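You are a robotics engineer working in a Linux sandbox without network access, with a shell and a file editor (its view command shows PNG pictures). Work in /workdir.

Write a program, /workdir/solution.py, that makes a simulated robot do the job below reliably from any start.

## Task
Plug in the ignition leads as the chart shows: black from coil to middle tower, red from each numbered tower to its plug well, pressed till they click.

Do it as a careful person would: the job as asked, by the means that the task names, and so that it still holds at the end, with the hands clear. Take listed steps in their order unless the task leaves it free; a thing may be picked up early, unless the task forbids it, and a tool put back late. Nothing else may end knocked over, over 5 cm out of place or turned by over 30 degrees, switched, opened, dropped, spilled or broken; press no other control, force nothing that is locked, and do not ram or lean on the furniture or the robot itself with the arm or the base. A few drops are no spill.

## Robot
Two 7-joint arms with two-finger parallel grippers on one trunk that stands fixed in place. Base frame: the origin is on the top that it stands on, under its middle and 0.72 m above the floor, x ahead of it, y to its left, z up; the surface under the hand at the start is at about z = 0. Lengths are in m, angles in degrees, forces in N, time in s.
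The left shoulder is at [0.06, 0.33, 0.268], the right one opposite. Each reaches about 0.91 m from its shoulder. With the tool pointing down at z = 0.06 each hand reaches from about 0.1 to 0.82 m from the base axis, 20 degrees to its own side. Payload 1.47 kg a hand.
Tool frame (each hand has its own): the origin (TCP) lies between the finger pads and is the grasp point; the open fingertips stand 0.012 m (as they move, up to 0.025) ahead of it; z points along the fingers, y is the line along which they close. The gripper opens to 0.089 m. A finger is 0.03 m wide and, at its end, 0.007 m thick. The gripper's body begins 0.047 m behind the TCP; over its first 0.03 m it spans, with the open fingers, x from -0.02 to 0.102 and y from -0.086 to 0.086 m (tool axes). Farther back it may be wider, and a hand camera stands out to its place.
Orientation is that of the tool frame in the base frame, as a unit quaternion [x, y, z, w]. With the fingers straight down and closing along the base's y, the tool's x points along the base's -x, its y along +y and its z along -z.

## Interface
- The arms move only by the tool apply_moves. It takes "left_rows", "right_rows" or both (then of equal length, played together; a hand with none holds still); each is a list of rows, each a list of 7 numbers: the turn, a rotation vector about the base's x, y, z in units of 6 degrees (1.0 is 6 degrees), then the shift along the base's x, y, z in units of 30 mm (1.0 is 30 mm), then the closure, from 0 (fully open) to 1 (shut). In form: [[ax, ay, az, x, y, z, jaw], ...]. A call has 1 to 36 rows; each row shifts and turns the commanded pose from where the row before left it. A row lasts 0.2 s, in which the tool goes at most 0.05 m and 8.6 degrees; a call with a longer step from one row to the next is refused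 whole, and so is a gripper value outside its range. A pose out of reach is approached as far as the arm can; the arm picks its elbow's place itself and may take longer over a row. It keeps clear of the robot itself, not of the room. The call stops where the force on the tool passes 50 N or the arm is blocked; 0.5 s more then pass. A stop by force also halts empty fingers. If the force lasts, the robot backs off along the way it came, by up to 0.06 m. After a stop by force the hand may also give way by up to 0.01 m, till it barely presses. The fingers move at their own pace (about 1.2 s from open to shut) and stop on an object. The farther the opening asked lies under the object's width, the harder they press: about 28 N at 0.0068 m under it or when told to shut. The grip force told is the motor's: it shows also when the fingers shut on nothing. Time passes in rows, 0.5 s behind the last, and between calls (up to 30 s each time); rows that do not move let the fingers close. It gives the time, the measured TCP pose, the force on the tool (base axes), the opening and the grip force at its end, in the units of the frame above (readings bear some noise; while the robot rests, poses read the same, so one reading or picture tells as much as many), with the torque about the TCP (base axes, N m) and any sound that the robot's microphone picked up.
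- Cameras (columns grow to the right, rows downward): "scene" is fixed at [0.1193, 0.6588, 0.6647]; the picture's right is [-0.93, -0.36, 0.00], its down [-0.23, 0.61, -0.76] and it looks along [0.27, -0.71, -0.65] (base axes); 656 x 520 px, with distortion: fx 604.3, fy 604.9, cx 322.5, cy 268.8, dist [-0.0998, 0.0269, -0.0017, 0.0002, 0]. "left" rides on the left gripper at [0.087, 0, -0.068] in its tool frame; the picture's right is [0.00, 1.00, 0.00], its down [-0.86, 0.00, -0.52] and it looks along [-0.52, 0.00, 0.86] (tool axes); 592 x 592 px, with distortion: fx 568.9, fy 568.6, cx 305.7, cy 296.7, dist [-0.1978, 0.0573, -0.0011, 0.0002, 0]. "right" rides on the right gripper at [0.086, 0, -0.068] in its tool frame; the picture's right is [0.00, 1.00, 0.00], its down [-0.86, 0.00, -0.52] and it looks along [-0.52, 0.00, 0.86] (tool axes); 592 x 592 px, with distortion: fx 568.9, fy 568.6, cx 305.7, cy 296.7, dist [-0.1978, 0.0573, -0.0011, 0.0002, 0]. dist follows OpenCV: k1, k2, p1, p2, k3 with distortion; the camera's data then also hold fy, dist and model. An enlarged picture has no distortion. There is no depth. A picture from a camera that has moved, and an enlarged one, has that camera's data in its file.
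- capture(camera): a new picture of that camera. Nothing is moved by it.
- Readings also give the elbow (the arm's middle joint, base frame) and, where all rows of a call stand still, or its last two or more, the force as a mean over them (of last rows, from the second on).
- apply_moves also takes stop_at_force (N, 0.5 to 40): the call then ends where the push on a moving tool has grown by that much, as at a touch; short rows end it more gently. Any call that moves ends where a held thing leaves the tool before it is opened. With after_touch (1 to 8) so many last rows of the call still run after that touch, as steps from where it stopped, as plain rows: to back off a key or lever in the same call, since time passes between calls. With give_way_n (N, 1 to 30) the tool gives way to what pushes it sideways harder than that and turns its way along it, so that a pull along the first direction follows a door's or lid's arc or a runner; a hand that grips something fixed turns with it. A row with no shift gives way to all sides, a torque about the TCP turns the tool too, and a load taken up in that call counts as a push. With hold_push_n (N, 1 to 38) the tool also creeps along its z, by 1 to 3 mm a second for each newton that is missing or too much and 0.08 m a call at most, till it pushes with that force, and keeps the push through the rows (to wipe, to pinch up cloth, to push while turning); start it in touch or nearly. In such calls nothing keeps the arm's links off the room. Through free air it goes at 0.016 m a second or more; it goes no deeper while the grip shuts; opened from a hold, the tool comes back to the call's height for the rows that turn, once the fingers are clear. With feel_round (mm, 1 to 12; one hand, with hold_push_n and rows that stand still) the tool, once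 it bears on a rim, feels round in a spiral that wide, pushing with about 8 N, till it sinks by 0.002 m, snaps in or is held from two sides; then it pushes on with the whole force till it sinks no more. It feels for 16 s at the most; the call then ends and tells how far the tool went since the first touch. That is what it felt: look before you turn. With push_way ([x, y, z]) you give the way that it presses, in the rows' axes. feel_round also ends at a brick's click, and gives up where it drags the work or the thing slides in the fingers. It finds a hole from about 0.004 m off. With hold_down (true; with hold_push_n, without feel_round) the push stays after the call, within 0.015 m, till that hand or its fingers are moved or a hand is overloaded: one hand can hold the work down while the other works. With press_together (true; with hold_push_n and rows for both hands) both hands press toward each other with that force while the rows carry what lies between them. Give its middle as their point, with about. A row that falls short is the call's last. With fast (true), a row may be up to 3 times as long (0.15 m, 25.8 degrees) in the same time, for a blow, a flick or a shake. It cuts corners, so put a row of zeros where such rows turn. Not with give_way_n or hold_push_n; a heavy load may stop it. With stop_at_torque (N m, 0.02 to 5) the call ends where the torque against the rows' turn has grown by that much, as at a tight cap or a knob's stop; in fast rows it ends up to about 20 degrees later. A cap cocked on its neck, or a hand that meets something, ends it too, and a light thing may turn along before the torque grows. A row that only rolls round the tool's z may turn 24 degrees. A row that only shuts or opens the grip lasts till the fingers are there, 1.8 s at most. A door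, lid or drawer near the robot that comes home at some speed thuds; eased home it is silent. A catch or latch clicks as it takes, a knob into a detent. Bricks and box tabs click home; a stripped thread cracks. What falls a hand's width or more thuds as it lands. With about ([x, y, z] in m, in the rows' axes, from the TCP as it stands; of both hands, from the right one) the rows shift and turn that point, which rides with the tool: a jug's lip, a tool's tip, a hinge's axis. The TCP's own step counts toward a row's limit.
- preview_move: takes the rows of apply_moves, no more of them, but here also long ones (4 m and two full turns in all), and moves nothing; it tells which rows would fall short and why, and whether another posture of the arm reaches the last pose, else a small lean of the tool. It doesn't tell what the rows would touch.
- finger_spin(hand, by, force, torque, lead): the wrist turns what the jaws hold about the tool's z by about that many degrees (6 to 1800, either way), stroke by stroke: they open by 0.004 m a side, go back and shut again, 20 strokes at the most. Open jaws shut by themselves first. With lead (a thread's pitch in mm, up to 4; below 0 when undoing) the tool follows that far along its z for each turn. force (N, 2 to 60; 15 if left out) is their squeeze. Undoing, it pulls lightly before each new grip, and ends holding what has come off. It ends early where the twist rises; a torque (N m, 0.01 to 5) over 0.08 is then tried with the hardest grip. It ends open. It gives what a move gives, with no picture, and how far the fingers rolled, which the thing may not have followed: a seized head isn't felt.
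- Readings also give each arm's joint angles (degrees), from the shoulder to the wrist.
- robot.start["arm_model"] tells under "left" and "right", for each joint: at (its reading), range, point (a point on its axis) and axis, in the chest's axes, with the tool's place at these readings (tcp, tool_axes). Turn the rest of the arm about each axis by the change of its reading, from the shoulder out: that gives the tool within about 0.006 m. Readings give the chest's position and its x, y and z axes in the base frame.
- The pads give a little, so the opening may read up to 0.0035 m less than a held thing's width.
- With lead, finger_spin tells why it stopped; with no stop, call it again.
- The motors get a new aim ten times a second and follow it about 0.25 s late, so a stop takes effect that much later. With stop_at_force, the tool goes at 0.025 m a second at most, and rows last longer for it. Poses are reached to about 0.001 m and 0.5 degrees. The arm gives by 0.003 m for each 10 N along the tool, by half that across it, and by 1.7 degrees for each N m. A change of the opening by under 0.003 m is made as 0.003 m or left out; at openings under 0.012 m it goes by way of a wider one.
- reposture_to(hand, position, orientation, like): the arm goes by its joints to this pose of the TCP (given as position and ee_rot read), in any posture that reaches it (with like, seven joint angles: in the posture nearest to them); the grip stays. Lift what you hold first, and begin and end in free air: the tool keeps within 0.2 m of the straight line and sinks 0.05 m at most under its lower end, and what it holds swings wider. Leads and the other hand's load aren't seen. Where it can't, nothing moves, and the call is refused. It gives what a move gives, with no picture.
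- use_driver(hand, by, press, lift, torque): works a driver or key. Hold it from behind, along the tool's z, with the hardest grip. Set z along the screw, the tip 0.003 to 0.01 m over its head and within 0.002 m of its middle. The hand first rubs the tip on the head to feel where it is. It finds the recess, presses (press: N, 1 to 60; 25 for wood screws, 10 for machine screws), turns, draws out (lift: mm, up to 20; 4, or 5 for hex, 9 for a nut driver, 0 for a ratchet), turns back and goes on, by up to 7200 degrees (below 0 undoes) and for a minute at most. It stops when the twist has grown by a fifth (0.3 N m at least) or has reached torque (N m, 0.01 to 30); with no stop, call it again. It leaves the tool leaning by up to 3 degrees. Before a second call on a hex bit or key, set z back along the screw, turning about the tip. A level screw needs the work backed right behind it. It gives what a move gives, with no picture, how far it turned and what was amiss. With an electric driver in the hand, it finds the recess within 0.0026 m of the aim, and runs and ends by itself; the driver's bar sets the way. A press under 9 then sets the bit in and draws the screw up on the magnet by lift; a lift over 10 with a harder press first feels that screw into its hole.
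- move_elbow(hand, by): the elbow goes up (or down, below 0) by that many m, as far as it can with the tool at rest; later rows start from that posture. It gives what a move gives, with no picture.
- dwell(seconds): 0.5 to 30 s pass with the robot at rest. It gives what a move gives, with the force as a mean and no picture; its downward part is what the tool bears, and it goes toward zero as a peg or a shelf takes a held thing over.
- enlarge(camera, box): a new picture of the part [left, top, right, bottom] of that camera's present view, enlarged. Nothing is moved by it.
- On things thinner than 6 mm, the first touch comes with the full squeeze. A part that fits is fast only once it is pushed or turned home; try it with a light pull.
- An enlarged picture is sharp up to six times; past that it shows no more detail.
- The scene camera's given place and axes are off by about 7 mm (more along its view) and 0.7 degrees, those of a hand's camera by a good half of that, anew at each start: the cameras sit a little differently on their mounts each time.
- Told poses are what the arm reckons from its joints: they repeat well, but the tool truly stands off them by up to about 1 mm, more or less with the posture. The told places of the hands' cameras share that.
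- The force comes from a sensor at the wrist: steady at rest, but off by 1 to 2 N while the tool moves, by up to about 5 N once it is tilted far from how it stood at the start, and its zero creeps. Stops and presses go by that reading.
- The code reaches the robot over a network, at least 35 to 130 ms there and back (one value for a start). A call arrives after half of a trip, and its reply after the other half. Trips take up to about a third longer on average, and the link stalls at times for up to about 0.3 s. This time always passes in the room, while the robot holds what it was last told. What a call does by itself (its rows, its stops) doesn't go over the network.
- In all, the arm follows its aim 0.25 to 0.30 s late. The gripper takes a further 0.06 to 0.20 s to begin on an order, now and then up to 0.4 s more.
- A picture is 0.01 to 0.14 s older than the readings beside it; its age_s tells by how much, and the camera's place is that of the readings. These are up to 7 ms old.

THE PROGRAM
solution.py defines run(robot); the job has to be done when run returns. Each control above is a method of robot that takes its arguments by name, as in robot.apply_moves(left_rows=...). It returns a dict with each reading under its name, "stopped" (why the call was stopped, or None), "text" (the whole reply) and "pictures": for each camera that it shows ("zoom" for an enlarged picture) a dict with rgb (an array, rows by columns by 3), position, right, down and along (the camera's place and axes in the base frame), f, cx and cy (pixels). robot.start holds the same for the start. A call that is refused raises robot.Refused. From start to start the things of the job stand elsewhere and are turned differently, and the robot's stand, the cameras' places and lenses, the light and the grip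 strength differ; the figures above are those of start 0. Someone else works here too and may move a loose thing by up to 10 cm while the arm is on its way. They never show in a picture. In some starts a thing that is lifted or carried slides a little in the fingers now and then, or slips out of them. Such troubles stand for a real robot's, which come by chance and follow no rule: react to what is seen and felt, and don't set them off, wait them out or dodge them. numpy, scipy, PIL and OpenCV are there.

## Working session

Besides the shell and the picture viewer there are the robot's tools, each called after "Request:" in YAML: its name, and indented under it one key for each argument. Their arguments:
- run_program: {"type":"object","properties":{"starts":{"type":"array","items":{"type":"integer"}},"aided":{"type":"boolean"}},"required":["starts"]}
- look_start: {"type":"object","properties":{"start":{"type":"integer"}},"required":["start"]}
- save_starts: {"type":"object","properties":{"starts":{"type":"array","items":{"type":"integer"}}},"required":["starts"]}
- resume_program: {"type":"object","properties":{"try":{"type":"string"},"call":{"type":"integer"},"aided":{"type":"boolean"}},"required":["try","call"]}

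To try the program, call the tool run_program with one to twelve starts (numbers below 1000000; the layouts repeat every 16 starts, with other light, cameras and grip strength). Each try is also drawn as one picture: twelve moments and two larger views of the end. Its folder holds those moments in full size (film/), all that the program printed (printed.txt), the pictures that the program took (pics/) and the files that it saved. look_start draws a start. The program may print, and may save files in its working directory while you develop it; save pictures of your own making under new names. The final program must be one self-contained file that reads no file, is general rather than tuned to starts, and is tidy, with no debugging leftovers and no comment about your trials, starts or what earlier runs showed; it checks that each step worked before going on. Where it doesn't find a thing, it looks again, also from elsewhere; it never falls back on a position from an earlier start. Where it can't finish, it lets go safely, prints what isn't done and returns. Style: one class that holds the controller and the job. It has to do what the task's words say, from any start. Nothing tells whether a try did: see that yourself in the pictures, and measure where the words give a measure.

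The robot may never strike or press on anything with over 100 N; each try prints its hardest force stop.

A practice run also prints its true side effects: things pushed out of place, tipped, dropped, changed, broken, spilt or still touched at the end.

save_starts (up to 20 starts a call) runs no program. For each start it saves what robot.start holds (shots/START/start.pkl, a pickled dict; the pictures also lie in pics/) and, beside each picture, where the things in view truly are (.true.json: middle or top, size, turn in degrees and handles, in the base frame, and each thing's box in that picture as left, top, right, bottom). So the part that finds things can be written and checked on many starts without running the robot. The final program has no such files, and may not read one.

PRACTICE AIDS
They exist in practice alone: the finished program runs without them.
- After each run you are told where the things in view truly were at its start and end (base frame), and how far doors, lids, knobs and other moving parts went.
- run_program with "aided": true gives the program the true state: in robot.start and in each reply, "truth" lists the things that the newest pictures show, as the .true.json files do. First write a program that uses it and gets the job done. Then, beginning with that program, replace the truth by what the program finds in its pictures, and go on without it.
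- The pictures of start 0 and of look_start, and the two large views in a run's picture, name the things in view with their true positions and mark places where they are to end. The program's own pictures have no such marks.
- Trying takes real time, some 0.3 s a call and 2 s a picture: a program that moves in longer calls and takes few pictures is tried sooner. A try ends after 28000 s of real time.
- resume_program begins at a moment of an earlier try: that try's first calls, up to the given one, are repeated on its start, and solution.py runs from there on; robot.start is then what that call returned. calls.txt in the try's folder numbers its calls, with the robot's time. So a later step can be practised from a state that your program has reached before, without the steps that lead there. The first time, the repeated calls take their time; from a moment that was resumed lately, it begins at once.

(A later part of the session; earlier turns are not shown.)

```bash
cd /workdir && cat src/20_camera.py src/30_rig.py src/40_boots.py
```

```text
    # ------------------------------------------------------------------ pictures

    def view_of(self, hand, picture):
        """A picture with its camera's data, and the part of it that the fingers leave free."""
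        axes = np.array([picture["right"], picture["down"], picture["along"]]).T
        view = Record(hand=hand, colour=np.log(picture["rgb"].astype(np.float32) + 6),
                      place=np.array(picture["position"]), axes=Rotation.from_matrix(axes).as_matrix(),
                      focal=np.array([picture["f"], picture.get("fy", picture["f"])]),
                      centre=np.array([picture["cx"], picture["cy"]]),
                      lens=picture.get("dist", np.zeros(5)), layers=None)
        view.free = np.ones(view.colour.shape[:2], np.float32)
        place, tool = self.pose(hand)
        for side in (1, -1):
            corners = (FINGER_CORNERS + [0, self.reading[hand + "_width"] / 2, 0]) * [1, side, 1]
            outline = cv2.convexHull(self.project(view, place + corners @ tool.T).astype(np.int32))
            cv2.fillConvexPoly(view.free, outline, 0)
        return view

    def look(self, hand, box=None):
        if box is None:
            return self.view_of(hand, self.robot.capture(camera=hand)["pictures"][hand])
        return self.view_of(hand, self.robot.enlarge(camera=hand, box=box)["pictures"]["zoom"])

    def camera(self, view, mounts=None):
        """Where the camera truly was: as told, but for the way it sits on its mount."""
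        mount = (mounts or self.mount)[view.hand]
        return view.place + view.axes @ mount[:3], view.axes @ Rotation.from_rotvec(mount[3:]).as_matrix()

    def project(self, view, points, mounts=None):
        place, axes = self.camera(view, mounts)
        local = (points - place) @ axes
        depth = np.maximum(local[..., 2], 1e-3)
        x, y = local[..., 0] / depth, local[..., 1] / depth
        k1, k2, p1, p2 = view.lens[:4]
        square = np.minimum(x * x + y * y, 1)
        scale = 1 + k1 * square + k2 * square ** 2 + np.clip(2 * (p1 * y + p2 * x), -0.1, 0.1)
        return np.stack([x * scale + p2 * square, y * scale + p1 * square], -1) * view.focal + view.centre

    def sample(self, view, layer, points):
        return read_pixels(layer, self.project(view, points))

    def layers(self, view):
        """How red, brass, dark and blue each pixel is, judged against the table's colour."""
        if view.layers is None:
            colour = cv2.GaussianBlur(view.colour, (0, 0), 0.7)
            red, green, blue = np.moveaxis(colour - self.table_colour[view.hand], -1, 0)
            redness, warmth = red - green, green - blue
            shade = colour[..., 1] - cv2.blur(cv2.dilate(colour[..., 1], np.ones((41, 41))), (81, 81))
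            plain = ramp(redness, 0.45, 0.2)
            view.layers = {
                "red": ramp(redness, 0.25, 0.6),
                "brass": ramp(warmth, 0.1, 0.3) * ramp(redness - warmth, 0.2, 0),
                "dark": ramp(shade + 2 * np.minimum(warmth, 0), -0.35, -0.75) * ramp(warmth, 0.25, 0.05) * plain,
                "blue": ramp(redness + warmth, -0.35, -0.65)}
        return view.layers

    def table_map(self, views, name, height):
        """A layer of the views, drawn on the table's grid as if it all lay at one height."""
        return np.max([self.sample(view, self.layers(view)[name] * view.free, TABLE_GRID + height * UP)
                       for view in views], 0)

    @staticmethod
    def looking_at(target, distance, heading, lean):
        axes = leaning(heading, lean)
        return target - axes @ (CAMERA_PLACE + distance * CAMERA_LOOK), axes

    def look_at(self, hand, target, distance, heading, lean):
        """An empty hand's view of a point from about that side, or None if there is no way there."""
        for swing, scale, dip in ((0, 1, 0), (-20, 1, -10), (20, 1.2, -10), (0, 0.8, 10), (-40, 1.1, -20)):
            if self.travel(hand, *self.looking_at(target, scale * distance, heading + swing * SIDE[hand], lean + dip)):
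                return self.look(hand)
        return None

    # ------------------------------------------------------------------ the rig and the chart

    def socket(self, name, rig=None):
        rig = rig or self.rig
        return rig.place + rig.axes @ SOCKETS[name].place

    def spot_rig(self, views):
        """The rig's rough pose, from its blue base around the coil, the cap and the cover, or None."""
        blue = self.table_map(views, "blue", 0.012)
        reach = np.arange(-75, 76) * GRID_STEP
        around = np.stack(np.meshgrid(reach, reach, 0), -1)[:, :, 0]
        best, rig = 0.008 / GRID_STEP ** 2, None
        for heading in range(0, 360, 2):
            local = around @ turn(UP, heading)
            pattern = np.where(box_distance(local, *RIG_BASE) < 0, 1.0, -1.0) - 2 * (rig_parts_distance(local) < 0)
            fit = cv2.filter2D(blue, -1, pattern, borderType=cv2.BORDER_CONSTANT)
            if fit.max() > best:
                best = fit.max()
                rig = Record(place=TABLE_GRID[np.unravel_index(fit.argmax(), fit.shape)], axes=turn(UP, heading))
        return rig

    def find_mouth(self, view, guess, within):
        """The middle of the rings that make a socket's mouth, level with `guess`, or None if it is hidden."""
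        step, ring, slack = 0.0003, 28, int(within / 0.0003)
        reach = np.arange(-ring - slack, ring + slack + 1) * step
        patch = guess + np.stack([*np.meshgrid(reach, reach), np.zeros((len(reach),) * 2)], -1)
        if self.sample(view, view.free, patch[slack:-slack:4, slack:-slack:4]).min() < 1:
            return None
        grey = cv2.GaussianBlur(self.sample(view, view.colour, patch).mean(-1), (0, 0), 1)
        slopes = [cv2.Sobel(grey, -1, *order) for order in ((1, 0), (0, 1))]
        strength = np.hypot(*slopes) + 0.3
        x, y = np.meshgrid(*[np.arange(-ring, ring + 1) * step] * 2)
        distance, score = np.hypot(x, y) + 1e-9, 0
        for radius in np.arange(0.0036, 0.0072, 0.0004):
            band = np.exp(-0.5 * ((distance - radius) / step) ** 2)
            score += sum(cv2.filter2D(slope / strength, -1, band / band.sum() * way / distance)
                         for slope, way in zip(slopes, (x, y))) ** 2
        score = cv2.resize(score[ring:-ring, ring:-ring], None, fx=5, fy=5, interpolation=cv2.INTER_CUBIC)
        row, column = (np.array(np.unravel_index(score.argmax(), score.shape)) - 2) / 5 - slack
        self.last_score = score.max()
        if score.max() < 0.25 or max(abs(row), abs(column)) > slack - 0.5:
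            return None
        return guess + np.array([column, row, 0]) * step

    def fit_rig(self, views, rig, calibrate=False):
        """The rig's pose by its sockets, or None. With `calibrate`, the cameras' mounts are fitted too."""
        def unpack(values):
            mounts = dict(zip(HANDS, values[3:].reshape(2, 6))) if calibrate else self.mount
            return Record(place=np.r_[values[:2], 0], axes=turn(UP, np.degrees(values[2]))), mounts

        def misses(values):
            pose, mounts = unpack(values)
            return np.array([(self.project(view, self.socket(name, pose), mounts) - pixel)
                             * np.linalg.norm(self.socket(name, rig) - view.place) / view.focal
                             for view, name, pixel in mouths])

        def residuals(values):
            return np.r_[misses(values).ravel(), values[3:] * np.resize([0.15] * 3 + [0.1] * 3, len(values) - 3)]

        values = np.r_[rig.place[:2], np.radians(heading_of(rig.axes[:, 0]))]
        if calibrate:
            values = np.r_[values, self.mount["left"], self.mount["right"]]
        for within in (0.014, 0.007, 0.004):
            mouths = [(view, name, self.find_mouth(view, self.socket(name, rig), within))
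                      for view in views for name in SOCKETS if name not in self.plugged]
            mouths = [(view, name, self.project(view, point)) for view, name, point in mouths if point is not None]
            if len(mouths) < 2:
                return None
            for loss in ("soft_l1", "cauchy"):
                values = least_squares(lambda trial: 1000 * residuals(trial), values, loss=loss, x_scale=0.001).x
            rig, self.mount = unpack(values)
        agreeing = np.linalg.norm(misses(values), axis=1) < 0.002
        self.last_misses = misses(values) * 1000, mouths
        return rig if agreeing.sum() >= max(2, 0.7 * len(mouths)) else None

    # ------------------------------------------------------------------ seeing boots

    @staticmethod
    def outline(kind):
        """Points on a boot's outline: along and across its axis; how far they bulge toward a camera
        behind and ahead of them; their outward normal; and whether they belong to the tip."""
        length, radius = KINDS[kind].tip_length, KINDS[kind].tip_radius
        half = [(along, BODY_RADIUS, 0, 0, 0, 1, 0) for along in (-0.003, -0.009, -0.015, -0.021)]
        half += [(along, across, 0, 0, -0.2, 1, 0) for along, across in CONE_PROFILE]
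        half += [(0, 0.007, 0.0048, -0.0048, 1, 0, 0),
                 (0, 0.002, 0.0083, 0.9 * radius, 1, 0, 0)]
        half += [(share * length, radius, (1 - share) * 0.007, 0, 0, 1, 1) for share in (0.25, 0.5, 0.75)]
        half += [(length, 0.001, radius - 0.0017, 0.0017 - radius, 1, 0, 1)]
        return np.vstack([half, np.multiply(half, [1, -1, 1, 1, 1, -1, 1])]).T

    def on_boots(self, view, places, axes, along, across, behind=0, ahead=0):
        """The pixels of points on boots, each boot taken as a flat cut-out that faces the camera."""
        sight = self.camera(view)[0] - places
        level = (sight * axes).sum(-1, keepdims=True)
        sideways = np.cross(axes, sight)
        bulge = np.where(along > level, behind, ahead)
        along = along + bulge * (along - level) / (np.linalg.norm(sideways, axis=-1, keepdims=True) + 1e-9 - bulge)
        return self.project(view, places[:, None] + along[..., None] * axes[:, None]
                            + across[:, None] * unit(sideways)[:, None])

    def colour_match(self, view, kind, places, axes):
        """How well boots at these poses have the right colours at their body and their tip."""
        shape, layers = KINDS[kind], self.layers(view)
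        along = np.r_[-0.006, -0.006, -0.012, -0.018, -0.018, 0.6 * shape.tip_length]
        across = np.array([0.0045, -0.0045, 0, 0.0045, -0.0045, 0])
        pixels = self.on_boots(view, places, axes, along, across, behind=0.004)
        body = read_pixels(layers[shape.body], pixels[:, :-1]).mean(1)
        return body ** 2 * read_pixels(layers[shape.tip] * view.free, pixels[:, -1])

    def edge_match(self, view, kind, places, axes, margin):
        """How well the outlines of boots at these poses lie within `margin` of fitting edges (0 to 1)."""
        shape, layers = KINDS[kind], self.layers(view)
        along, across, behind, ahead, out_along, out_across, on_tip = self.outline(kind)
        margin = max(margin, 1.2 * np.linalg.norm(places[0] - view.place) / view.focal[0])
        deep, inside, outside = [
            self.on_boots(view, places, axes, along + step * out_along, across + step * out_across, behind, ahead)
            for step in (-max(margin, 0.002), -margin, margin)]
        step = read_pixels(view.colour, inside) - read_pixels(view.colour, outside)
        contrast = np.linalg.norm(step @ CONTRAST, axis=-1)
        colour = np.where(on_tip, read_pixels(layers[shape.tip], deep), read_pixels(layers[shape.body], deep))
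        free = read_pixels(view.free, outside)
        score = free * colour * contrast / (contrast + 0.25) + (1 - free) * 0.3
        return score[:, on_tip == 0].mean(1) ** 0.65 * score[:, on_tip == 1].mean(1) ** 0.35

    def fit_boot(self, views, boot, deep, shifts, swings):
        """The pose near `boot` that suits the views best. It may be off by about `shifts` (along its
        axis, across, and toward `deep`) and `swings` (degrees; across, and toward `deep`)."""
        across = unit(np.cross(deep, boot.axis))
        frame = np.array([boot.axis, across, np.cross(boot.axis, across)])

        def poses(trials):
            return (boot.place + trials[:, :3] * shifts @ np.array([boot.axis, across, unit(deep)]),
                    unit(boot.axis + trials[:, 3:] * np.radians(swings) @ frame[1:]))

        mean, spread = np.zeros(5), np.eye(5)
        for margin in np.geomspace(0.0025, 0.0002, 16):
            trials = self.random.multivariate_normal(mean, spread, 200)
            score = np.mean([self.edge_match(view, boot.kind, *poses(trials), margin) for view in views], 0)
            best = trials[np.argsort(0.002 * (trials ** 2).sum(1) - score)[:25]]
            spread = 0.25 * spread + 0.75 * (best - mean).T @ (best - mean) / len(best)
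            mean = best.mean(0)
        places, axes = poses(mean[None])
        score = min(self.edge_match(view, boot.kind, places, axes, 0.0015)[0] for view in views)
        return Record(kind=boot.kind, place=places[0], axis=axes[0], score=score)

    def spot_boots(self, view, kind, places, axes):
        """Rough poses of the boots that a view shows, out of all these places and directions."""
        tips = cv2.dilate(self.layers(view)[KINDS[kind].tip], np.ones((25, 25)))
        bodies = cv2.dilate(self.layers(view)[KINDS[kind].body], np.ones((15, 15)))
        places = places[self.sample(view, tips * bodies * view.free, places) > 0.4]
        trials = []
        for axis in axes if len(places) else ():
            likely = places[self.colour_match(view, kind, places, axis[None]) > 0.4]
            if len(likely):
                scores = self.edge_match(view, kind, likely, axis[None], 0.0025)
                trials += [Record(kind=kind, place=place, axis=axis, score=score)
                           for place, score in zip(likely, scores) if score > 0.4]
        return self.distinct(trials)[:8]

    @staticmethod
    def distinct(boots):
        kept = []
        for boot in sorted(boots, key=lambda boot: -boot.score):
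            if all(np.linalg.norm(boot.place - other.place) > 0.013 for other in kept):
                kept.append(boot)
        return kept

    def lying_boots(self, view, kind):
        """The boots of a kind that a view shows on the table."""
        places = TABLE_GRID.reshape(-1, 3) + BODY_RADIUS * UP
        axes = [turn(UP, heading)[:, 0] for heading in range(0, 360, 10)]
        boots = [self.fit_boot([view], boot, view.place - boot.place, (0.002, 0.002, 0.0005), (6, 2))
                 for boot in self.spot_boots(view, kind, places, axes)]
        return self.distinct([boot for boot in boots if boot.score > LEAST_SCORE])

    def boots_around(self, view, kind, place):
        """The boots that a view shows about as far away as `place`, each at the range that its size tells."""
        sight = unit(view.place - place)
        across = unit(np.cross(sight, view.axes[:, 1]))
        along = np.cross(sight, across)
        reach = np.arange(-0.16, 0.16, 0.003)
        places = (place + reach[:, None, None] * across + reach[:, None] * along).reshape(-1, 3)
        axes = [turn(sight, angle) @ along for angle in range(0, 360, 10)]
        boots = self.spot_boots(view, kind, places, axes)
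        for _ in range(2):
            boots = [self.fit_boot([view], boot, view.place - boot.place, (0.003, 0.002, 0.04), (6, 25))
                     for boot in boots]
        return self.distinct([boot for boot in boots if boot.score > LEAST_SCORE])
```

```bash
cd /workdir && cat src/50_take.py src/60_plug.py src/70_job.py; cat dev.py; cat tr.sh; cat rep.py
```

```text
    # ------------------------------------------------------------------ taking boots

    def held_boot(self, hand):
        place, axes = self.pose(hand)
        boot = self.held[hand]
        return Record(kind=boot.kind, place=place + axes @ boot.place, axis=axes @ boot.axis)

    def note_grip(self, hand, boot, keep=(1, 1, 1)):
        place, axes = self.pose(hand)
        self.held[hand] = Record(kind=boot.kind, place=(boot.place - place) @ axes * keep, axis=unit(boot.axis @ axes * keep))

    def check_grips(self):
        for hand in HANDS:
            if self.held[hand] and abs(self.reading[hand + "_width"] - 2 * BODY_RADIUS) > 0.0025:
                self.held[hand] = None
                self.let_go(hand)
                raise RuntimeError(f"the {hand} hand has no hold on its boot")

    def let_go(self, hand):
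        """Open a little and draw the fingers off the boot."""
        self.held[hand] = None
        self.set_opening(hand, 0.023)
        self.shift(hand, self.pose(hand)[1] @ (0.045 * GRIP_SIDE - 0.02 * GRIP.axis), pace=0.012)

    def holding_pose(self, hand, place, heading, tilt=0.0):
        """The pose that puts the hand's boot at `place`, its tip swung back by `tilt` from straight down."""
        boot = self.held[hand] or GRIP
        axes = self.rig.axes @ leaning(heading, np.degrees(np.arctan2(boot.axis[0], boot.axis[2])) - tilt)
        return place - axes @ boot.place, axes

    def carry(self, hand, pose, onward=()):
        """Take a held boot to a pose, if it can be in a posture from which the `onward` poses can follow."""
        for ahead in (self.stops_along([pose, *onward], (), *LOOSELY), []):
            routes = []
            for manner in ((), LOOSELY):
                stops = self.stops_along([self.pose(hand), pose], self.other_arm(hand), *manner)
                routes.append(self.plan(hand, stops, ahead))
            if any(routes):
                for posture in min(filter(None, routes), key=lambda route: route.cost).postures:
                    self.go_by_joints(hand, posture)
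                    self.check_grips()
                return
        raise RuntimeError(f"no way for the {hand} hand to carry its boot")

    def carry_both(self, ways):
        """Take each hand to the first pose of its way, by turns, so that the cable stays slack."""
        starts = {hand: self.pose(hand) for hand in HANDS}
        count = 1 + int(max(np.linalg.norm((ways[hand][0][0] - starts[hand][0])[:2]) for hand in HANDS) / 0.09)
        for share in np.arange(1, count + 1) / count:
            poses = {hand: pose_between(starts[hand], ways[hand][0], share) for hand in HANDS}
            spans = {hand: np.linalg.norm(poses[hand][0] - self.pose(OTHER[hand])[0]) for hand in HANDS}
            for hand in sorted(HANDS, key=spans.get):
                self.carry(hand, poses[hand], ways[hand][int(share):])

    @staticmethod
    def grasp_pose(boot, side, twist, back=0.0):
        """The pose that grips a boot from a side, or that stands `back` from there. `twist` rolls,
        pitches and yaws the hand about the grip. The boot goes as deep in as the table allows."""
        axes = (frame_of(boot.axis, side) @ Rotation.from_rotvec(twist, degrees=True).as_matrix()
                @ frame_of(GRIP.axis, GRIP_SIDE).T)
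        place = boot.place - GRIP_BACK * boot.axis - axes @ (GRIP.place - GRIP_BACK * GRIP.axis)
        lowest = min((place + (FINGER_CORNERS + [0, 0.015, 0]) * [1, way, 1] @ axes.T)[:, 2].min() for way in (1, -1))
        return place + (back - np.clip(lowest - 0.0003, -0.002, 0.003)) * axes @ GRIP_SIDE, axes

    def approach(self, hand, boot, side, twists, onward):
        """Bring the open fingers before a boot; tells with which twist, or None if there is no way."""
        routes = []
        for twist in twists:
            before, grasp = self.grasp_pose(boot, side, twist, 0.05), self.grasp_pose(boot, side, twist)
            lifted = grasp[0] + 0.05 * UP, grasp[1]
            route = self.plan_travel(hand, *before, [self.stop(*grasp, self.other_arm(hand)), self.stop(*lifted),
                                                     *self.stops_along([lifted, *onward], (), *LOOSELY)])
            if route:
                routes.append((route.cost + 0.03 * np.linalg.norm(twist), twist, route.postures))
            if len(routes) == 2:
                break
        if not routes:
            return None
        _, twist, postures = min(routes)
        for posture in postures:
            self.go_by_joints(hand, posture)
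        return twist

    def take(self, hand, boot, view, side, twists, onward):
        """Grip a boot that a view shows; tells whether there was a way to it."""
        self.set_opening(hand, 0.029 if boot.place[2] < 0.04 else 0.04)
        twist = self.approach(hand, boot, side, twists, onward)
        if twist is None:
            return False
        for back, doubt in ((0.028, 0.01), (0.0, 0.002)):
            boot = self.fit_boot([view, self.look(hand)], boot, view.place - boot.place, (0.002, 0.002, doubt), (4, 8))
            if boot.score < LEAST_SCORE:
                self.shift(hand, 0.03 * self.pose(hand)[1] @ GRIP_SIDE)
                raise RuntimeError("the boot is not where it was seen")
            if not self.go_straight(hand, *self.grasp_pose(boot, side, twist, back), pace=0.005, stop_at_force=6):
                self.shift(hand, 0.05 * self.pose(hand)[1] @ GRIP_SIDE)
                raise RuntimeError(f"the {hand} hand did not get down to the boot")
        self.set_opening(hand, 0)
        self.note_grip(hand, boot, (1, 0, 1))
        self.check_grips()
        return True

    def crowding(self, view, boot):
        """How much lies beside a boot, where the fingers go."""
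        layers = self.layers(view)
        along, across = np.meshgrid(np.linspace(-0.034, -0.01, 9), np.outer([1, -1], [0.013, 0.016, 0.019, 0.022]))
        pixels = self.on_boots(view, boot.place[None], boot.axis[None], along.ravel(), across.ravel())
        return read_pixels(layers["red"] + layers["brass"] + 0.3 * layers["dark"], pixels).mean()

    def pick_up(self, lead):
        """Take the handiest boot of a lead off the table."""
        options = []
        for view in self.survey():
            for hand in HANDS:
                for boot in self.lying_boots(view, SOCKETS[lead[hand]].kind):
                    tries = sum(np.linalg.norm(boot.place - place) < 0.01 for place in self.tried)
                    cost = (10 * self.crowding(view, boot) - 5 * boot.score - 2 * SIDE[hand] * boot.axis[1]
                            + 5 * abs(boot.place[0] - 0.28) + 1.5 * tries)
                    options.append(Record(cost=cost, hand=hand, boot=boot, view=view))
        for option in sorted(options, key=lambda option: option.cost):
            hand = option.hand
            self.park(OTHER[hand])
            self.tried.append(option.boot.place)
            if self.take(hand, option.boot, option.view, UP, [(0, 0, yaw) for yaw in (0, 10, -10, 18, -18)],
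                         [self.showing_pose(hand, lead), *self.way_to_socket(hand, lead)]):
                self.shift(hand, 0.05 * UP, pace=0.012)
                return
        raise RuntimeError("no boot of the lead lies where a hand can take it")

    def showing_place(self, hand, lead):
        """Where a hand's boot is while the lead is handed over, in front of the rig."""
        middle = self.rig.place - 0.15 * self.rig.axes[:, 1]
        middle = middle - self.rig.axes[:, 0] * (middle[1] / self.rig.axes[1, 0] + 0.11 * SIDE[hand])
        return np.r_[max(middle[0], 0.27), middle[1], 0.16]

    def showing_pose(self, hand, lead):
        shape = KINDS[SOCKETS[lead[hand]].kind]
        return self.holding_pose(hand, self.showing_place(hand, lead) + shape.sag * UP,
                                 90 - 90 * SIDE[hand], shape.showing_tilt)

    def take_hanging(self, hand, lead):
        """Hold the lead up with the other hand, and take the boot that hangs free."""
        holder, kind = OTHER[hand], SOCKETS[lead[hand]].kind
        self.park(hand)
        self.carry(holder, self.showing_pose(holder, lead), self.way_to_socket(holder, lead))
        self.reading = self.robot.dwell(seconds=8)
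        self.check_grips()
        boot = Record(place=self.showing_place(hand, lead), axis=-UP)
        inward = heading_of(self.pose(holder)[0] - boot.place)
        self.hanging = cable_balls(self.held_boot(holder), boot, kind, 0.03)
        for swing, distance, lean in ((-50, 0.22, 15), (0, 0.3, 0), (40, 0.3, 20)):
            view = self.look_at(hand, boot.place, distance, inward + swing * SIDE[hand], lean)
            found = [other for other in (self.boots_around(view, kind, boot.place) if view else ())
                     if other.place[2] > 0.05 and np.linalg.norm(other.place - self.pose(holder)[0]) > 0.1]
            if found:
                self.hanging = cable_balls(self.held_boot(holder), found[0], kind, 0.02)
                if self.take(hand, found[0], view, 0.3 * UP - turn(UP, inward)[:, 0],
                             [(roll, 0, 0) for roll in (0, 30, -30, 60, -60)], self.way_to_socket(hand, lead)):
                    return
        raise RuntimeError("the free boot is not where a hand can take it")

    # ------------------------------------------------------------------ plugging

    def choose_heading(self, hand, name):
        """Of the headings that a socket allows, take the first that is easy on the arm."""
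        costs = {}
        for rank, heading in enumerate(SOCKETS[name].headings):
            seat = self.stop(*self.holding_pose(hand, self.socket(name), heading))
            costs[heading] = 0.3 * rank + min(self.postures_at(hand, seat, self.joints(hand))[1], default=np.inf)
        self.heading[name] = min(costs, key=costs.get)

    def over_socket(self, hand, name, back=0.0):
        """The pose that holds a boot upright just above its socket, or `back` from there."""
        offset = (KINDS[SOCKETS[name].kind].tip_length + HOVER) * UP - back * turn(UP, self.heading[name])[:, 0]
        return self.holding_pose(hand, self.socket(name) + self.rig.axes @ offset, self.heading[name])

    def way_to_socket(self, hand, lead):
        """A hand's poses from the hand-over to its socket. Boots come in low from the front, under the
        leads that are in. The left hand first waits where its camera sees the right hand's socket."""
        way = [self.over_socket(hand, lead[hand], 0.04), self.over_socket(hand, lead[hand])]
        if hand == "left" and lead["right"] not in self.plugged:
            span = 0.48 * KINDS[SOCKETS[lead[hand]].kind].lead_length
            place = self.socket(lead["right"]) + 0.075 * UP - span * self.rig.axes @ turn(UP, 35)[:, 0]
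            way.insert(0, self.holding_pose(hand, place, 15))
        return way

    def close_look(self, hand, target):
        """An enlarged view of what is around a point, or None if the camera does not face it."""
        place, axes = self.pose(hand)
        local = (target - place) @ axes - CAMERA_PLACE
        depth, lens = local @ CAMERA_LOOK, self.robot.start["pictures"][hand]
        pixel = (np.array([local[1], local @ np.cross(CAMERA_LOOK, (0, 1, 0))]) * lens["f"] / max(depth, 1e-3)
                 + [lens["cx"], lens["cy"]])
        size = min(lens["rgb"].shape[:2])
        if pixel.min() < 0 or pixel.max() > size:
            return None
        half = min(0.05 * lens["f"] / depth, size / 2 - 1)
        pixel = np.clip(pixel, half, size - 1 - half)
        return self.look(hand, np.r_[pixel - half, pixel + half].astype(int).tolist())

    def aim(self, hand, name):
        """Set the boot upright over its socket's mouth, as both cameras see them."""
        boot, mouth = self.held_boot(hand), self.socket(name)
        views = [view for view in (self.close_look(side, boot.place) for side in (hand, OTHER[hand])) if view]
        deep = views[0].place - boot.place
        seen = self.fit_boot(views, boot, deep, (0.003, 0.001, 0.003), (1, 5))
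        if seen.score < 0.45 or len(views) == 1:
            seen = self.fit_boot(views[:1], boot, deep, (0.003, 0.001, 0.0002), (1, 0.3))
        self.note_grip(hand, seen)
        sideways, offsets = [0.1 * np.eye(3)], [0, 0, 0]
        for view in views:
            found = self.find_mouth(view, mouth, 0.01)
            if found is not None:
                sideways.append(unit(np.cross(UP, found - view.place)))
                offsets.append(sideways[-1] @ (found - mouth))
        self.rig.place = self.rig.place + np.linalg.lstsq(np.vstack(sideways), offsets, rcond=None)[0]
        self.last_aim = len(views), np.array(offsets[3:]) * 1000
        self.go_straight(hand, *self.over_socket(hand, name), pace=0.004)

    def press_home(self, hand, name):
        """Press the boot into its socket, giving way sideways; tells whether it clicked home."""
        def height():
            return self.held_boot(hand).place[2] - self.socket(name)[2]

        def push(by):
            sideways = np.clip(0.0002 * (self.force(hand) - rest), -0.001, 0.001) * [1, 1, 0]
            self.shift(hand, sideways - by * UP, pace=0.001)
            return (self.force(hand) - rest)[2]

        rest, length = self.force(hand), KINDS[SOCKETS[name].kind].tip_length
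        self.shift(hand, (length - 0.005 - height()) * UP, pace=0.002, stop_at_force=8)
        if height() > length - 0.002:
            self.reading = self.robot.apply_moves(**{hand + "_rows": [[0] * 6 + [1]] * 2}, hold_push_n=10,
                                                  feel_round=5, push_way=[0, 0, -1])
        clicked = False
        for _ in range(30):
            force = push(float(np.clip(height() - 0.006, 0.002, 0.006)))
            clicked = clicked or "snap" in str(self.reading.get("heard"))
            if force > (12 if clicked else 42) or height() < -0.005 or self.reading["stopped"]:
                break
        for _ in range(8):
            if force < 4:
                break
            force = push(-min(0.0003 * force, 0.004))
        return clicked

    def plug(self, hand, lead):
        name, other = lead[hand], OTHER[hand]
        if self.held[other]:
            self.carry_both({side: self.way_to_socket(side, lead) for side in HANDS})
        else:
            self.park(other)
            self.carry(hand, self.over_socket(hand, name, 0.04), [self.over_socket(hand, name)])
        if not self.go_straight(hand, *self.over_socket(hand, name), pace=0.008):
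            raise RuntimeError(f"the {hand} hand did not get to the {name}")
        if not self.held[other]:
            self.look_at(other, self.socket(name), 0.25, heading_of(self.rig.axes[:, 0]) + SOCKETS[name].watch, 30)
        self.check_grips()
        self.aim(hand, name)
        if not self.press_home(hand, name):
            raise RuntimeError(f"no click at the {name}")
        self.plugged.add(name)
        self.let_go(hand)

    # ------------------------------------------------------------------ the job

    def survey(self):
        """Views of the table from above, one from each hand."""
        views = []
        for hand in HANDS:
            if self.travel(hand, *self.looking_at(np.array([0.29, 0.17 * SIDE[hand], 0]), 0.5, 180, -31)):
                self.set_opening(hand, FULL_OPENING)
                views.append(self.look(hand))
        return views

    def calibrate(self):
        """Find the rig, and learn from its sockets how the cameras sit on the hands."""
        views = [self.view_of(hand, self.robot.start["pictures"][hand]) for hand in HANDS] + self.survey()
        for view in views:
            colours = view.colour[view.free > 0]
            self.table_colour[view.hand] = np.median(colours - colours[:, 1:2], axis=0)
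        self.rig = self.spot_rig(views)
        if not self.rig:
            raise RuntimeError("the rig is not in sight")
        for hand in HANDS:
            self.park(OTHER[hand])
            for along, distance, heading, lean in ((0, 0.3, -110, -25), (-0.05, 0.22, -175, -20), (-0.09, 0.2, -65, 15)):
                target = self.rig.place + self.rig.axes @ (along * SIDE[hand], 0, 0.08)
                views.append(self.look_at(hand, target, distance, heading * SIDE[hand], lean))
        self.rig = self.fit_rig([view for view in views if view], self.rig, calibrate=True)
        if not self.rig:
            raise RuntimeError("the rig's sockets are not in sight")

    def fit_lead(self, lead):
        """Work on a lead, from whatever state it is in, till both its boots are home."""
        for hand in HANDS:
            self.choose_heading(hand, lead[hand])
        for _ in range(8):
            to_plug = [hand for hand in ("right", "left") if lead[hand] not in self.plugged]
            empty = [hand for hand in to_plug if not self.held[hand]]
            if not to_plug:
                return
            try:
                if len(empty) == 2:
                    self.pick_up(lead)
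                elif empty:
                    self.take_hanging(empty[0], lead)
                else:
                    self.plug(to_plug[0], lead)
            except RuntimeError as trouble:
                print(f"Trying again: {trouble}.")
            self.hanging = np.zeros((0, 4))
        raise RuntimeError("too many tries")

    def run(self):
        self.calibrate()
        for lead in LEADS:
            self.fit_lead(lead)
            for hand in HANDS[::-1]:
                self.park(hand)


def run(robot):
    LeadFitter(robot).run()


# ======================================================= DEV TAIL
import pickle,time,traceback
np.set_printoptions(suppress=True,linewidth=250,precision=1)
def true_boots(T):
    out=[];C=[(np.array(c),t['name']) for t in T or () if 'corners' in t and 'lead' in t['name'] for c in t['corners']]
    for t in T or ():
        if 'boot' in t['name'] and C:
            c=np.array(t['centre']); want=.032 if 'long' in t['name'] else .0232; e,n=min(C,key=lambda e:abs(np.linalg.norm(e[0]-c)-want))
            if np.linalg.norm(e-c)>.04: continue
            d=unit(c-e); k='long' if 'long' in t['name'] else 'black' if 'coil' in n else 'short'
            out.append(Record(kind=k,place=c+d*(.003 if k=='long' else .0115),axis=d))
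    return out
class Spy:
    def __init__(r,robot): r.r=robot; r.start=robot.start; r.Refused=robot.Refused; r.truth=robot.start.get('truth'); r.pics=[]; r.n=0; r.f=open('log.txt','w'); r.last=robot.start; r.stack=[]
    def say(r,*a): print('%3d %5.0f'%(r.n,r.last['clock']),*a,file=r.f,flush=True)
    def __getattr__(r,name):
        def call(**k):
            try: o=getattr(r.r,name)(**k)
            except r.Refused as e: r.say('REFUSED',name,k.get('hand'),str(e)[:200],'/'.join(r.stack)); raise
            r.n+=1
            if name in('capture','enlarge'):
                r.truth=o.get('truth'); p=dict(o['pictures']['zoom' if name=='enlarge' else k['camera']])
                p['rgb']=cv2.imencode('.png',p['rgb'])[1]
                r.pics.append(dict(n=r.n,tag='/'.join(r.stack),cam=k['camera'],pic=p,truth=r.truth,read={a:b for a,b in r.last.items() if a not in('pictures','truth')},state=pickle.dumps({a:getattr(r.s,a) for a in('held','mount','table_colour','rig','plugged','heading')})))
            else:
                r.last=o; h=k.get('hand') or ('left' if 'left_rows' in k else 'right')
                x=[l for l in o['text'].split('\n') if not l.startswith(('left_','right_','chest','clock','left joints','right joints','truth'))]
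                r.say('  .',name[:5],h,np.array(o[h+'_position'])*1000,'F',np.array(o[h+'_wrist_force']),'w %.1f/%.1f'%(o['left_width']*1000,o['right_width']*1000),np.round(o[h+'_joint angles']).astype(int),r.stack[-1:])
                if x or o['stopped']: r.say('NOTE',h,r.stack[-1:],str(x)[:330])
            return o
        return call
class Dev(LeadFitter):
    def err(s,b,deep):
        B=true_boots(s.robot.truth)
        if not B: return ''
        t=min(B,key=lambda t:np.linalg.norm(t.place-b.place)); F=frame_of(b.axis,deep)
        return 'err(ax,lat,deep) %s ang %s'%((b.place-t.place)@F*1000,np.degrees((b.axis-t.axis)@F)[1:])
    def fit_boot(s,views,boot,deep,*a,**k):
        b=super().fit_boot(views,boot,deep,*a,**k)
        if s.robot.stack[-1] not in('lying_boots','boots_around'): s.robot.say(' fit',len(views),b.kind,b.place*1000,b.axis*100,'%.2f'%b.score,s.err(b,views[-1 if 'take' in s.robot.stack else 0].place-b.place))
        return b
def traced(name):
    f=getattr(Dev,name)
    def g(s,*a,**k):
        r=s.robot; quiet=name in('lying_boots','boots_around','look_at','park','carry','fit_rig','approach','let_go','survey')
        if not quiet: r.say('>',name,*[x for x in a if isinstance(x,str)])
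        r.stack.append(name)
        try: o=f(s,*a,**k)
        except RuntimeError as e:
            if not getattr(e,'said',0): r.say('TROUBLE',e,'/'.join(r.stack)); e.said=1
            raise
        finally: r.stack.pop()
        if name=='aim':
            h=a[0]; g=s.held[h]; T=[t for t in r.truth or () if 'rig' in t['name']]
            r.say(' aim',getattr(s,'last_aim',''),'grip',(g.place-GRIP.place)@frame_of(GRIP.axis,GRIP_SIDE)*1000,'piv %.1f'%np.degrees(g.axis@GRIP_SIDE),'rig',s.rig.place*1000,'%.1f'%heading_of(s.rig.axes[:,0]),T and (T[0]['centre'],T[0]['yaw']))
        elif name in('lying_boots','boots_around'): r.say(' ',name,[(b.kind,(b.place*1000).round().astype(int).tolist(),round(float(b.score),2)) for b in o])
        elif name=='fit_rig': r.say(' fit_rig',o and (o.place*1000,round(heading_of(o.axes[:,0]),2)),{h:m*1000 for h,m in s.mount.items()} if k else '')
        elif name=='look_at' and o is None: r.say(' NO LOOK',a[0],r.stack)
        elif name in('press_home','take','approach'): r.say(' <',name,o)
        return o
    setattr(Dev,name,g)
for _n in 'calibrate survey fit_rig pick_up take_hanging take approach plug aim press_home lying_boots boots_around look_at park carry let_go tidy take_loose lay_down check_rig check_seats take_free_end'.split():
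    if hasattr(Dev,_n): traced(_n)
def run(robot):
    r=Spy(robot); s=r.s=Dev(r); t=time.time()
    try: s.run()
    except Exception: r.say(traceback.format_exc()); print(traceback.format_exc()[-600:])
    finally: pickle.dump(r.pics,open('log.pkl','wb')); print('plugged',len(s.plugged),'real %.0f s'%(time.time()-t))
#!/bin/bash
# tr.sh run from to : full trace ; tr.sh run : events only
f=$(ls -d /workdir/runs/*$1 | tail -1)/log.txt
if [ -z "$2" ]; then grep -v '^ *[0-9]* *[0-9]*   \. ' $f | cut -c1-${W:-220}; else awk -v a=$2 -v b=$3 '$1>=a && $1<=b' $f | tr -s ' ' | cut -c1-${W:-170}; fi
import re
def rep(f,a,b,n=1):
    import glob
    p=glob.glob('/workdir/src/%s*'%f)[0]; s=open(p).read()
    assert s.count(a)>=1,('missing',a[:60]); assert n!=1 or s.count(a)==1,('many',a[:60])
    open(p,'w').write(s.replace(a,b))
def setdef(f,name,text):
    """replace method/function `name` (with its decorator) by text"""
    import glob
    p=glob.glob('/workdir/src/%s*'%f)[0]; L=open(p).read().split('\n')
    i=[k for k,l in enumerate(L) if re.match(r'(    )?def %s\('%name,l)]; assert len(i)==1,(name,i); i=i[0]
    ind=len(L[i])-len(L[i].lstrip()); j=i+1
    while j<len(L) and (not L[j].strip() or len(L[j])-len(L[j].lstrip())>ind): j+=1
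    while not L[j-1].strip(): j-=1
    if L[i-1].strip().startswith('@'): i-=1
    new=text.strip('\n').split('\n') if text.strip() else []
    if not new: j+=1
    open(p,'w').write('\n'.join(L[:i]+new+L[j:]))
```

```bash
cd /workdir; ./tr.sh 011_start0 | head -120
```

```text
  0     0 > calibrate
 23    38  fit_rig (array([420. ,  59.3,   0. ]), np.float64(-99.89)) {'left': array([-0.8, -1.9, -2.5,  6.1,  1.8,  1.8]), 'right': array([ 5.1, -1.7, -9.5, -1.7,  3.4,  3.2])}
 23    38 > pick_up
 27    47   lying_boots [('black', [176, 125, 9], 0.66)]
 27    47   lying_boots [('black', [176, 125, 9], 0.66)]
 27    47   lying_boots [('black', [158, -176, 9], 0.69)]
 27    47   lying_boots [('black', [158, -176, 9], 0.69)]
 28    50 > take right
 31    56  < approach (0, 0, 10)
 32    56  fit 2 black [ 159.3 -175.3   11.9] [ -5.7 -99.7   4.7] 0.68 err(ax,lat,deep) [-0.  -0.2  2.9] ang [-0.8  2.7]
 34    58  fit 2 black [ 159.  -175.2   11. ] [ -5.7 -99.7   4.6] 0.68 err(ax,lat,deep) [-0.2 -0.5  2. ] ang [-0.8  2.7]
 36    61  < take True
 37    63 > take_hanging left
 43    79   boots_around [('black', [361, 121, 164], 0.79)]
 43    79 > take left
 45    84  < approach (0, 0, 0)
 46    84  fit 2 black [361.6 121.8 165.5] [ 26.7  64.1 -72. ] 0.78 err(ax,lat,deep) [-1.6 -0.1 -0.6] ang [-0.7  0.2]
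 48    86  fit 2 black [361.5 121.6 165.1] [ 26.1  63.5 -72.7] 0.78 err(ax,lat,deep) [-1.6  0.1 -1. ] ang [-0.3 -0.3]
 50    90  < take True
 50    90 > plug right
 61   108 > aim right middle tower
 63   108  fit 2 black [429.  119.8 114.1] [-11.9   4.1 -99.2] 0.66 err(ax,lat,deep) [-0.5  0.   1.8] ang [ 0.6 -0.1]
 64   110  aim (2, array([ 0. , -0.2])) grip [-0.4 -2.2  1.3] piv -0.3 rig [419.9  59.    0. ] -99.9 ([0.42, 0.06, 0.046], -100.0)
 64   110 > press_home right middle tower
 65   112 NOTE right ['press_home'] ["stopped in row 9 (right hand): the force on the tool changed by as much as was asked; the commanded pose now lies on the row's line, as far along as the tool got"]
 66   121 NOTE right ['press_home'] ['the right tool went since the first touch: [0.0004, -0.0001, -0.0065]', 'stopped in row 2 (right hand): it sank and bears again, or is held from two sides; the commanded pose is now 
 74   132 NOTE right ['press_home'] ['heard: snap']
 77   136  < press_home True
 79   139 > plug left
 86   151 > aim left coil
 88   151  fit 2 black [446.1 217.4 116.7] [  -1.3    1.9 -100. ] 0.46 err(ax,lat,deep) [-1.2  1.1 -0.2] ang [0.3 1.3]
 89   152  aim (2, array([0.1, 0.6])) grip [0.6 0.9 4.4] piv 1.5 rig [419.8  59.6   0. ] -99.9 ([0.42, 0.06, 0.046], -100.0)
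 89   152 > press_home left coil
 96   162 NOTE left ['press_home'] ['heard: snap']
 98   165  < press_home True
103   176 > pick_up
110   186   lying_boots [('short', [251, 139, 9], 0.71), ('short', [311, 187, 9], 0.71), ('short', [266, 262, 9], 0.7)]
110   186   lying_boots []
110   186   lying_boots []
110   186   lying_boots [('long', [202, -250, 8], 0.74), ('long', [293, -205, 8], 0.74), ('long', [255, -129, 8], 0.73)]
111   189 > take right
114   196  < approach (0, 0, 10)
115   196  fit 2 long [ 293.8 -203.7    7.9] [ -4.5 -99.9  -1.1] 0.72 err(ax,lat,deep) [ 0.8  0.1 -1.1] ang [ 1.1 -0.6]
117   197  fit 2 long [ 294.  -203.9    8.1] [ -4.5 -99.9  -0.7] 0.72 err(ax,lat,deep) [ 0.9  0.3 -0.9] ang [ 1.1 -0.4]
119   201  < take True
120   202 > take_hanging left
126   217   boots_around [('short', [379, 85, 155], 0.71), ('short', [293, 155, 92], 0.68)]
126   217 > take left
129   226  < approach (0, 0, 0)
130   226  fit 2 short [374.9  89.4 161.7] [ 14.2  30.  -94.3] 0.20 err(ax,lat,deep) [-0.8  0.3 -6.7] ang [-0.6  2.4]
131   227 TROUBLE the boot is not where it was seen take_hanging/take
131   227 > take_hanging left
141   253   boots_around [('short', [354, 102, 157], 0.78), ('short', [292, 156, 91], 0.67)]
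141   253 > take left
143   260  < approach (0, 0, 0)
144   260  fit 2 short [354.3 103.3 159.5] [ 11.7  27.9 -95.3] 0.77 err(ax,lat,deep) [-1.  -0.4 -1.5] ang [-1.7  1.1]
146   261  fit 2 short [354.  103.  159.3] [ 11.7  29.  -95. ] 0.78 err(ax,lat,deep) [-1.  -0.1 -1.8] ang [-1.7  1.8]
148   265  < take True
148   265 > plug right
149   266 REFUSED reposture_to right it found no way there; nothing moved plug/carry
150   268 REFUSED reposture_to right it found no way there; nothing moved plug/carry
151   269 NOTE right ['carry'] ["right hand out of reach, approached as far as the arm can: row 1 (row 1: the arm would meet the robot's body; short by 0.014 m and 5.0 degrees)"]
151   269 TROUBLE the right arm did not get to its place plug/carry
151   269 > plug right
154   276 > aim right well 3
156   276  fit 2 long [390.7 -93.2 102.6] [-14.    0.5 -99. ] 0.60 err(ax,lat,deep) [-0.6  1.2  0.5] ang [ 1.2 -2.7]
157   278  aim (2, array([-0.2,  0.2])) grip [-1.7 -0.8  3.3] piv 7.0 rig [420.   59.4   0. ] -99.9 ([0.42, 0.06, 0.046], -100.0)
157   278 > press_home right well 3
158   280 NOTE right ['press_home'] ["stopped in row 9 (right hand): the force on the tool changed by as much as was asked; the commanded pose now lies on the row's line, as far along as the tool got"]
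159   285 NOTE right ['press_home'] ['the right tool went since the first touch: [-0.0012, 0.0002, -0.0074]', 'stopped in row 2 (right hand): it sank and bears again, or is held from two sides; the commanded pose is now 
171   304  < press_home False
171   304 TROUBLE no click at the well 3 plug
171   304 > plug right
172   305 REFUSED reposture_to right it found no way there; nothing moved plug/carry
174   309 > aim right well 3
176   309  fit 2 long [395.8 -92.6 101. ] [  8.6   5.6 -99.5] 0.61 err(ax,lat,deep) [-1.   0.5  0.7] ang [ 1.  -0.8]
177   311  aim (2, array([-6.6])) grip [-1.1 -0.   1. ] piv 1.3 rig [413.8  57.6   0. ] -99.9 ([0.406, 0.044, 0.046], -103.0)
177   311 > press_home right well 3
188   331  < press_home False
188   331 TROUBLE no click at the well 3 plug
188   331 > plug right
191   336 > aim right well 3
193   336  fit 2 long [391.3 -93.5 104. ] [ 19.5  12.4 -97.3] 0.63 err(ax,lat,deep) [-1.1  0.6  0.4] ang [ 0.3 -0.3]
194   337  aim (2, array([1.5, 0.3])) grip [-2.8  0.3 -3. ] piv -11.6 rig [413.6  59.2   0. ] -99.9 ([0.406, 0.044, 0.046], -103.0)
194   337 > press_home right well 3
203   354  < press_home False
203   354 TROUBLE no click at the well 3 plug
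203   354 > plug right
208   362 > aim right well 3
210   362  fit 2 long [387.7 -92.4 104.3] [  9.    8.1 -99.3] 0.60 err(ax,lat,deep) [-1.4  0.3  0.7] ang [0.5 0.5]
211   364  aim (2, array([-3.4, -0.4])) grip [-5.7 -0.  -3.8] piv -18.1 rig [414.2  55.7   0. ] -99.9 ([0.406, 0.044, 0.046], -103.0)
211   364 > press_home right well 3
224   388  < press_home False
224   388 TROUBLE no click at the well 3 plug
224   388 Traceback (most recent call last):
  File "solution.py", line 1076, in run
    try: s.run()
         ~~~~~^^
  File "solution.py", line 1002, in run
    self.fit_lead(lead)
    ~~~~~~~~~~~~~^^^^^^
  File "solution.py", line 997, in fit_lead
    raise RuntimeError("too many tries")
RuntimeError: too many tries
```

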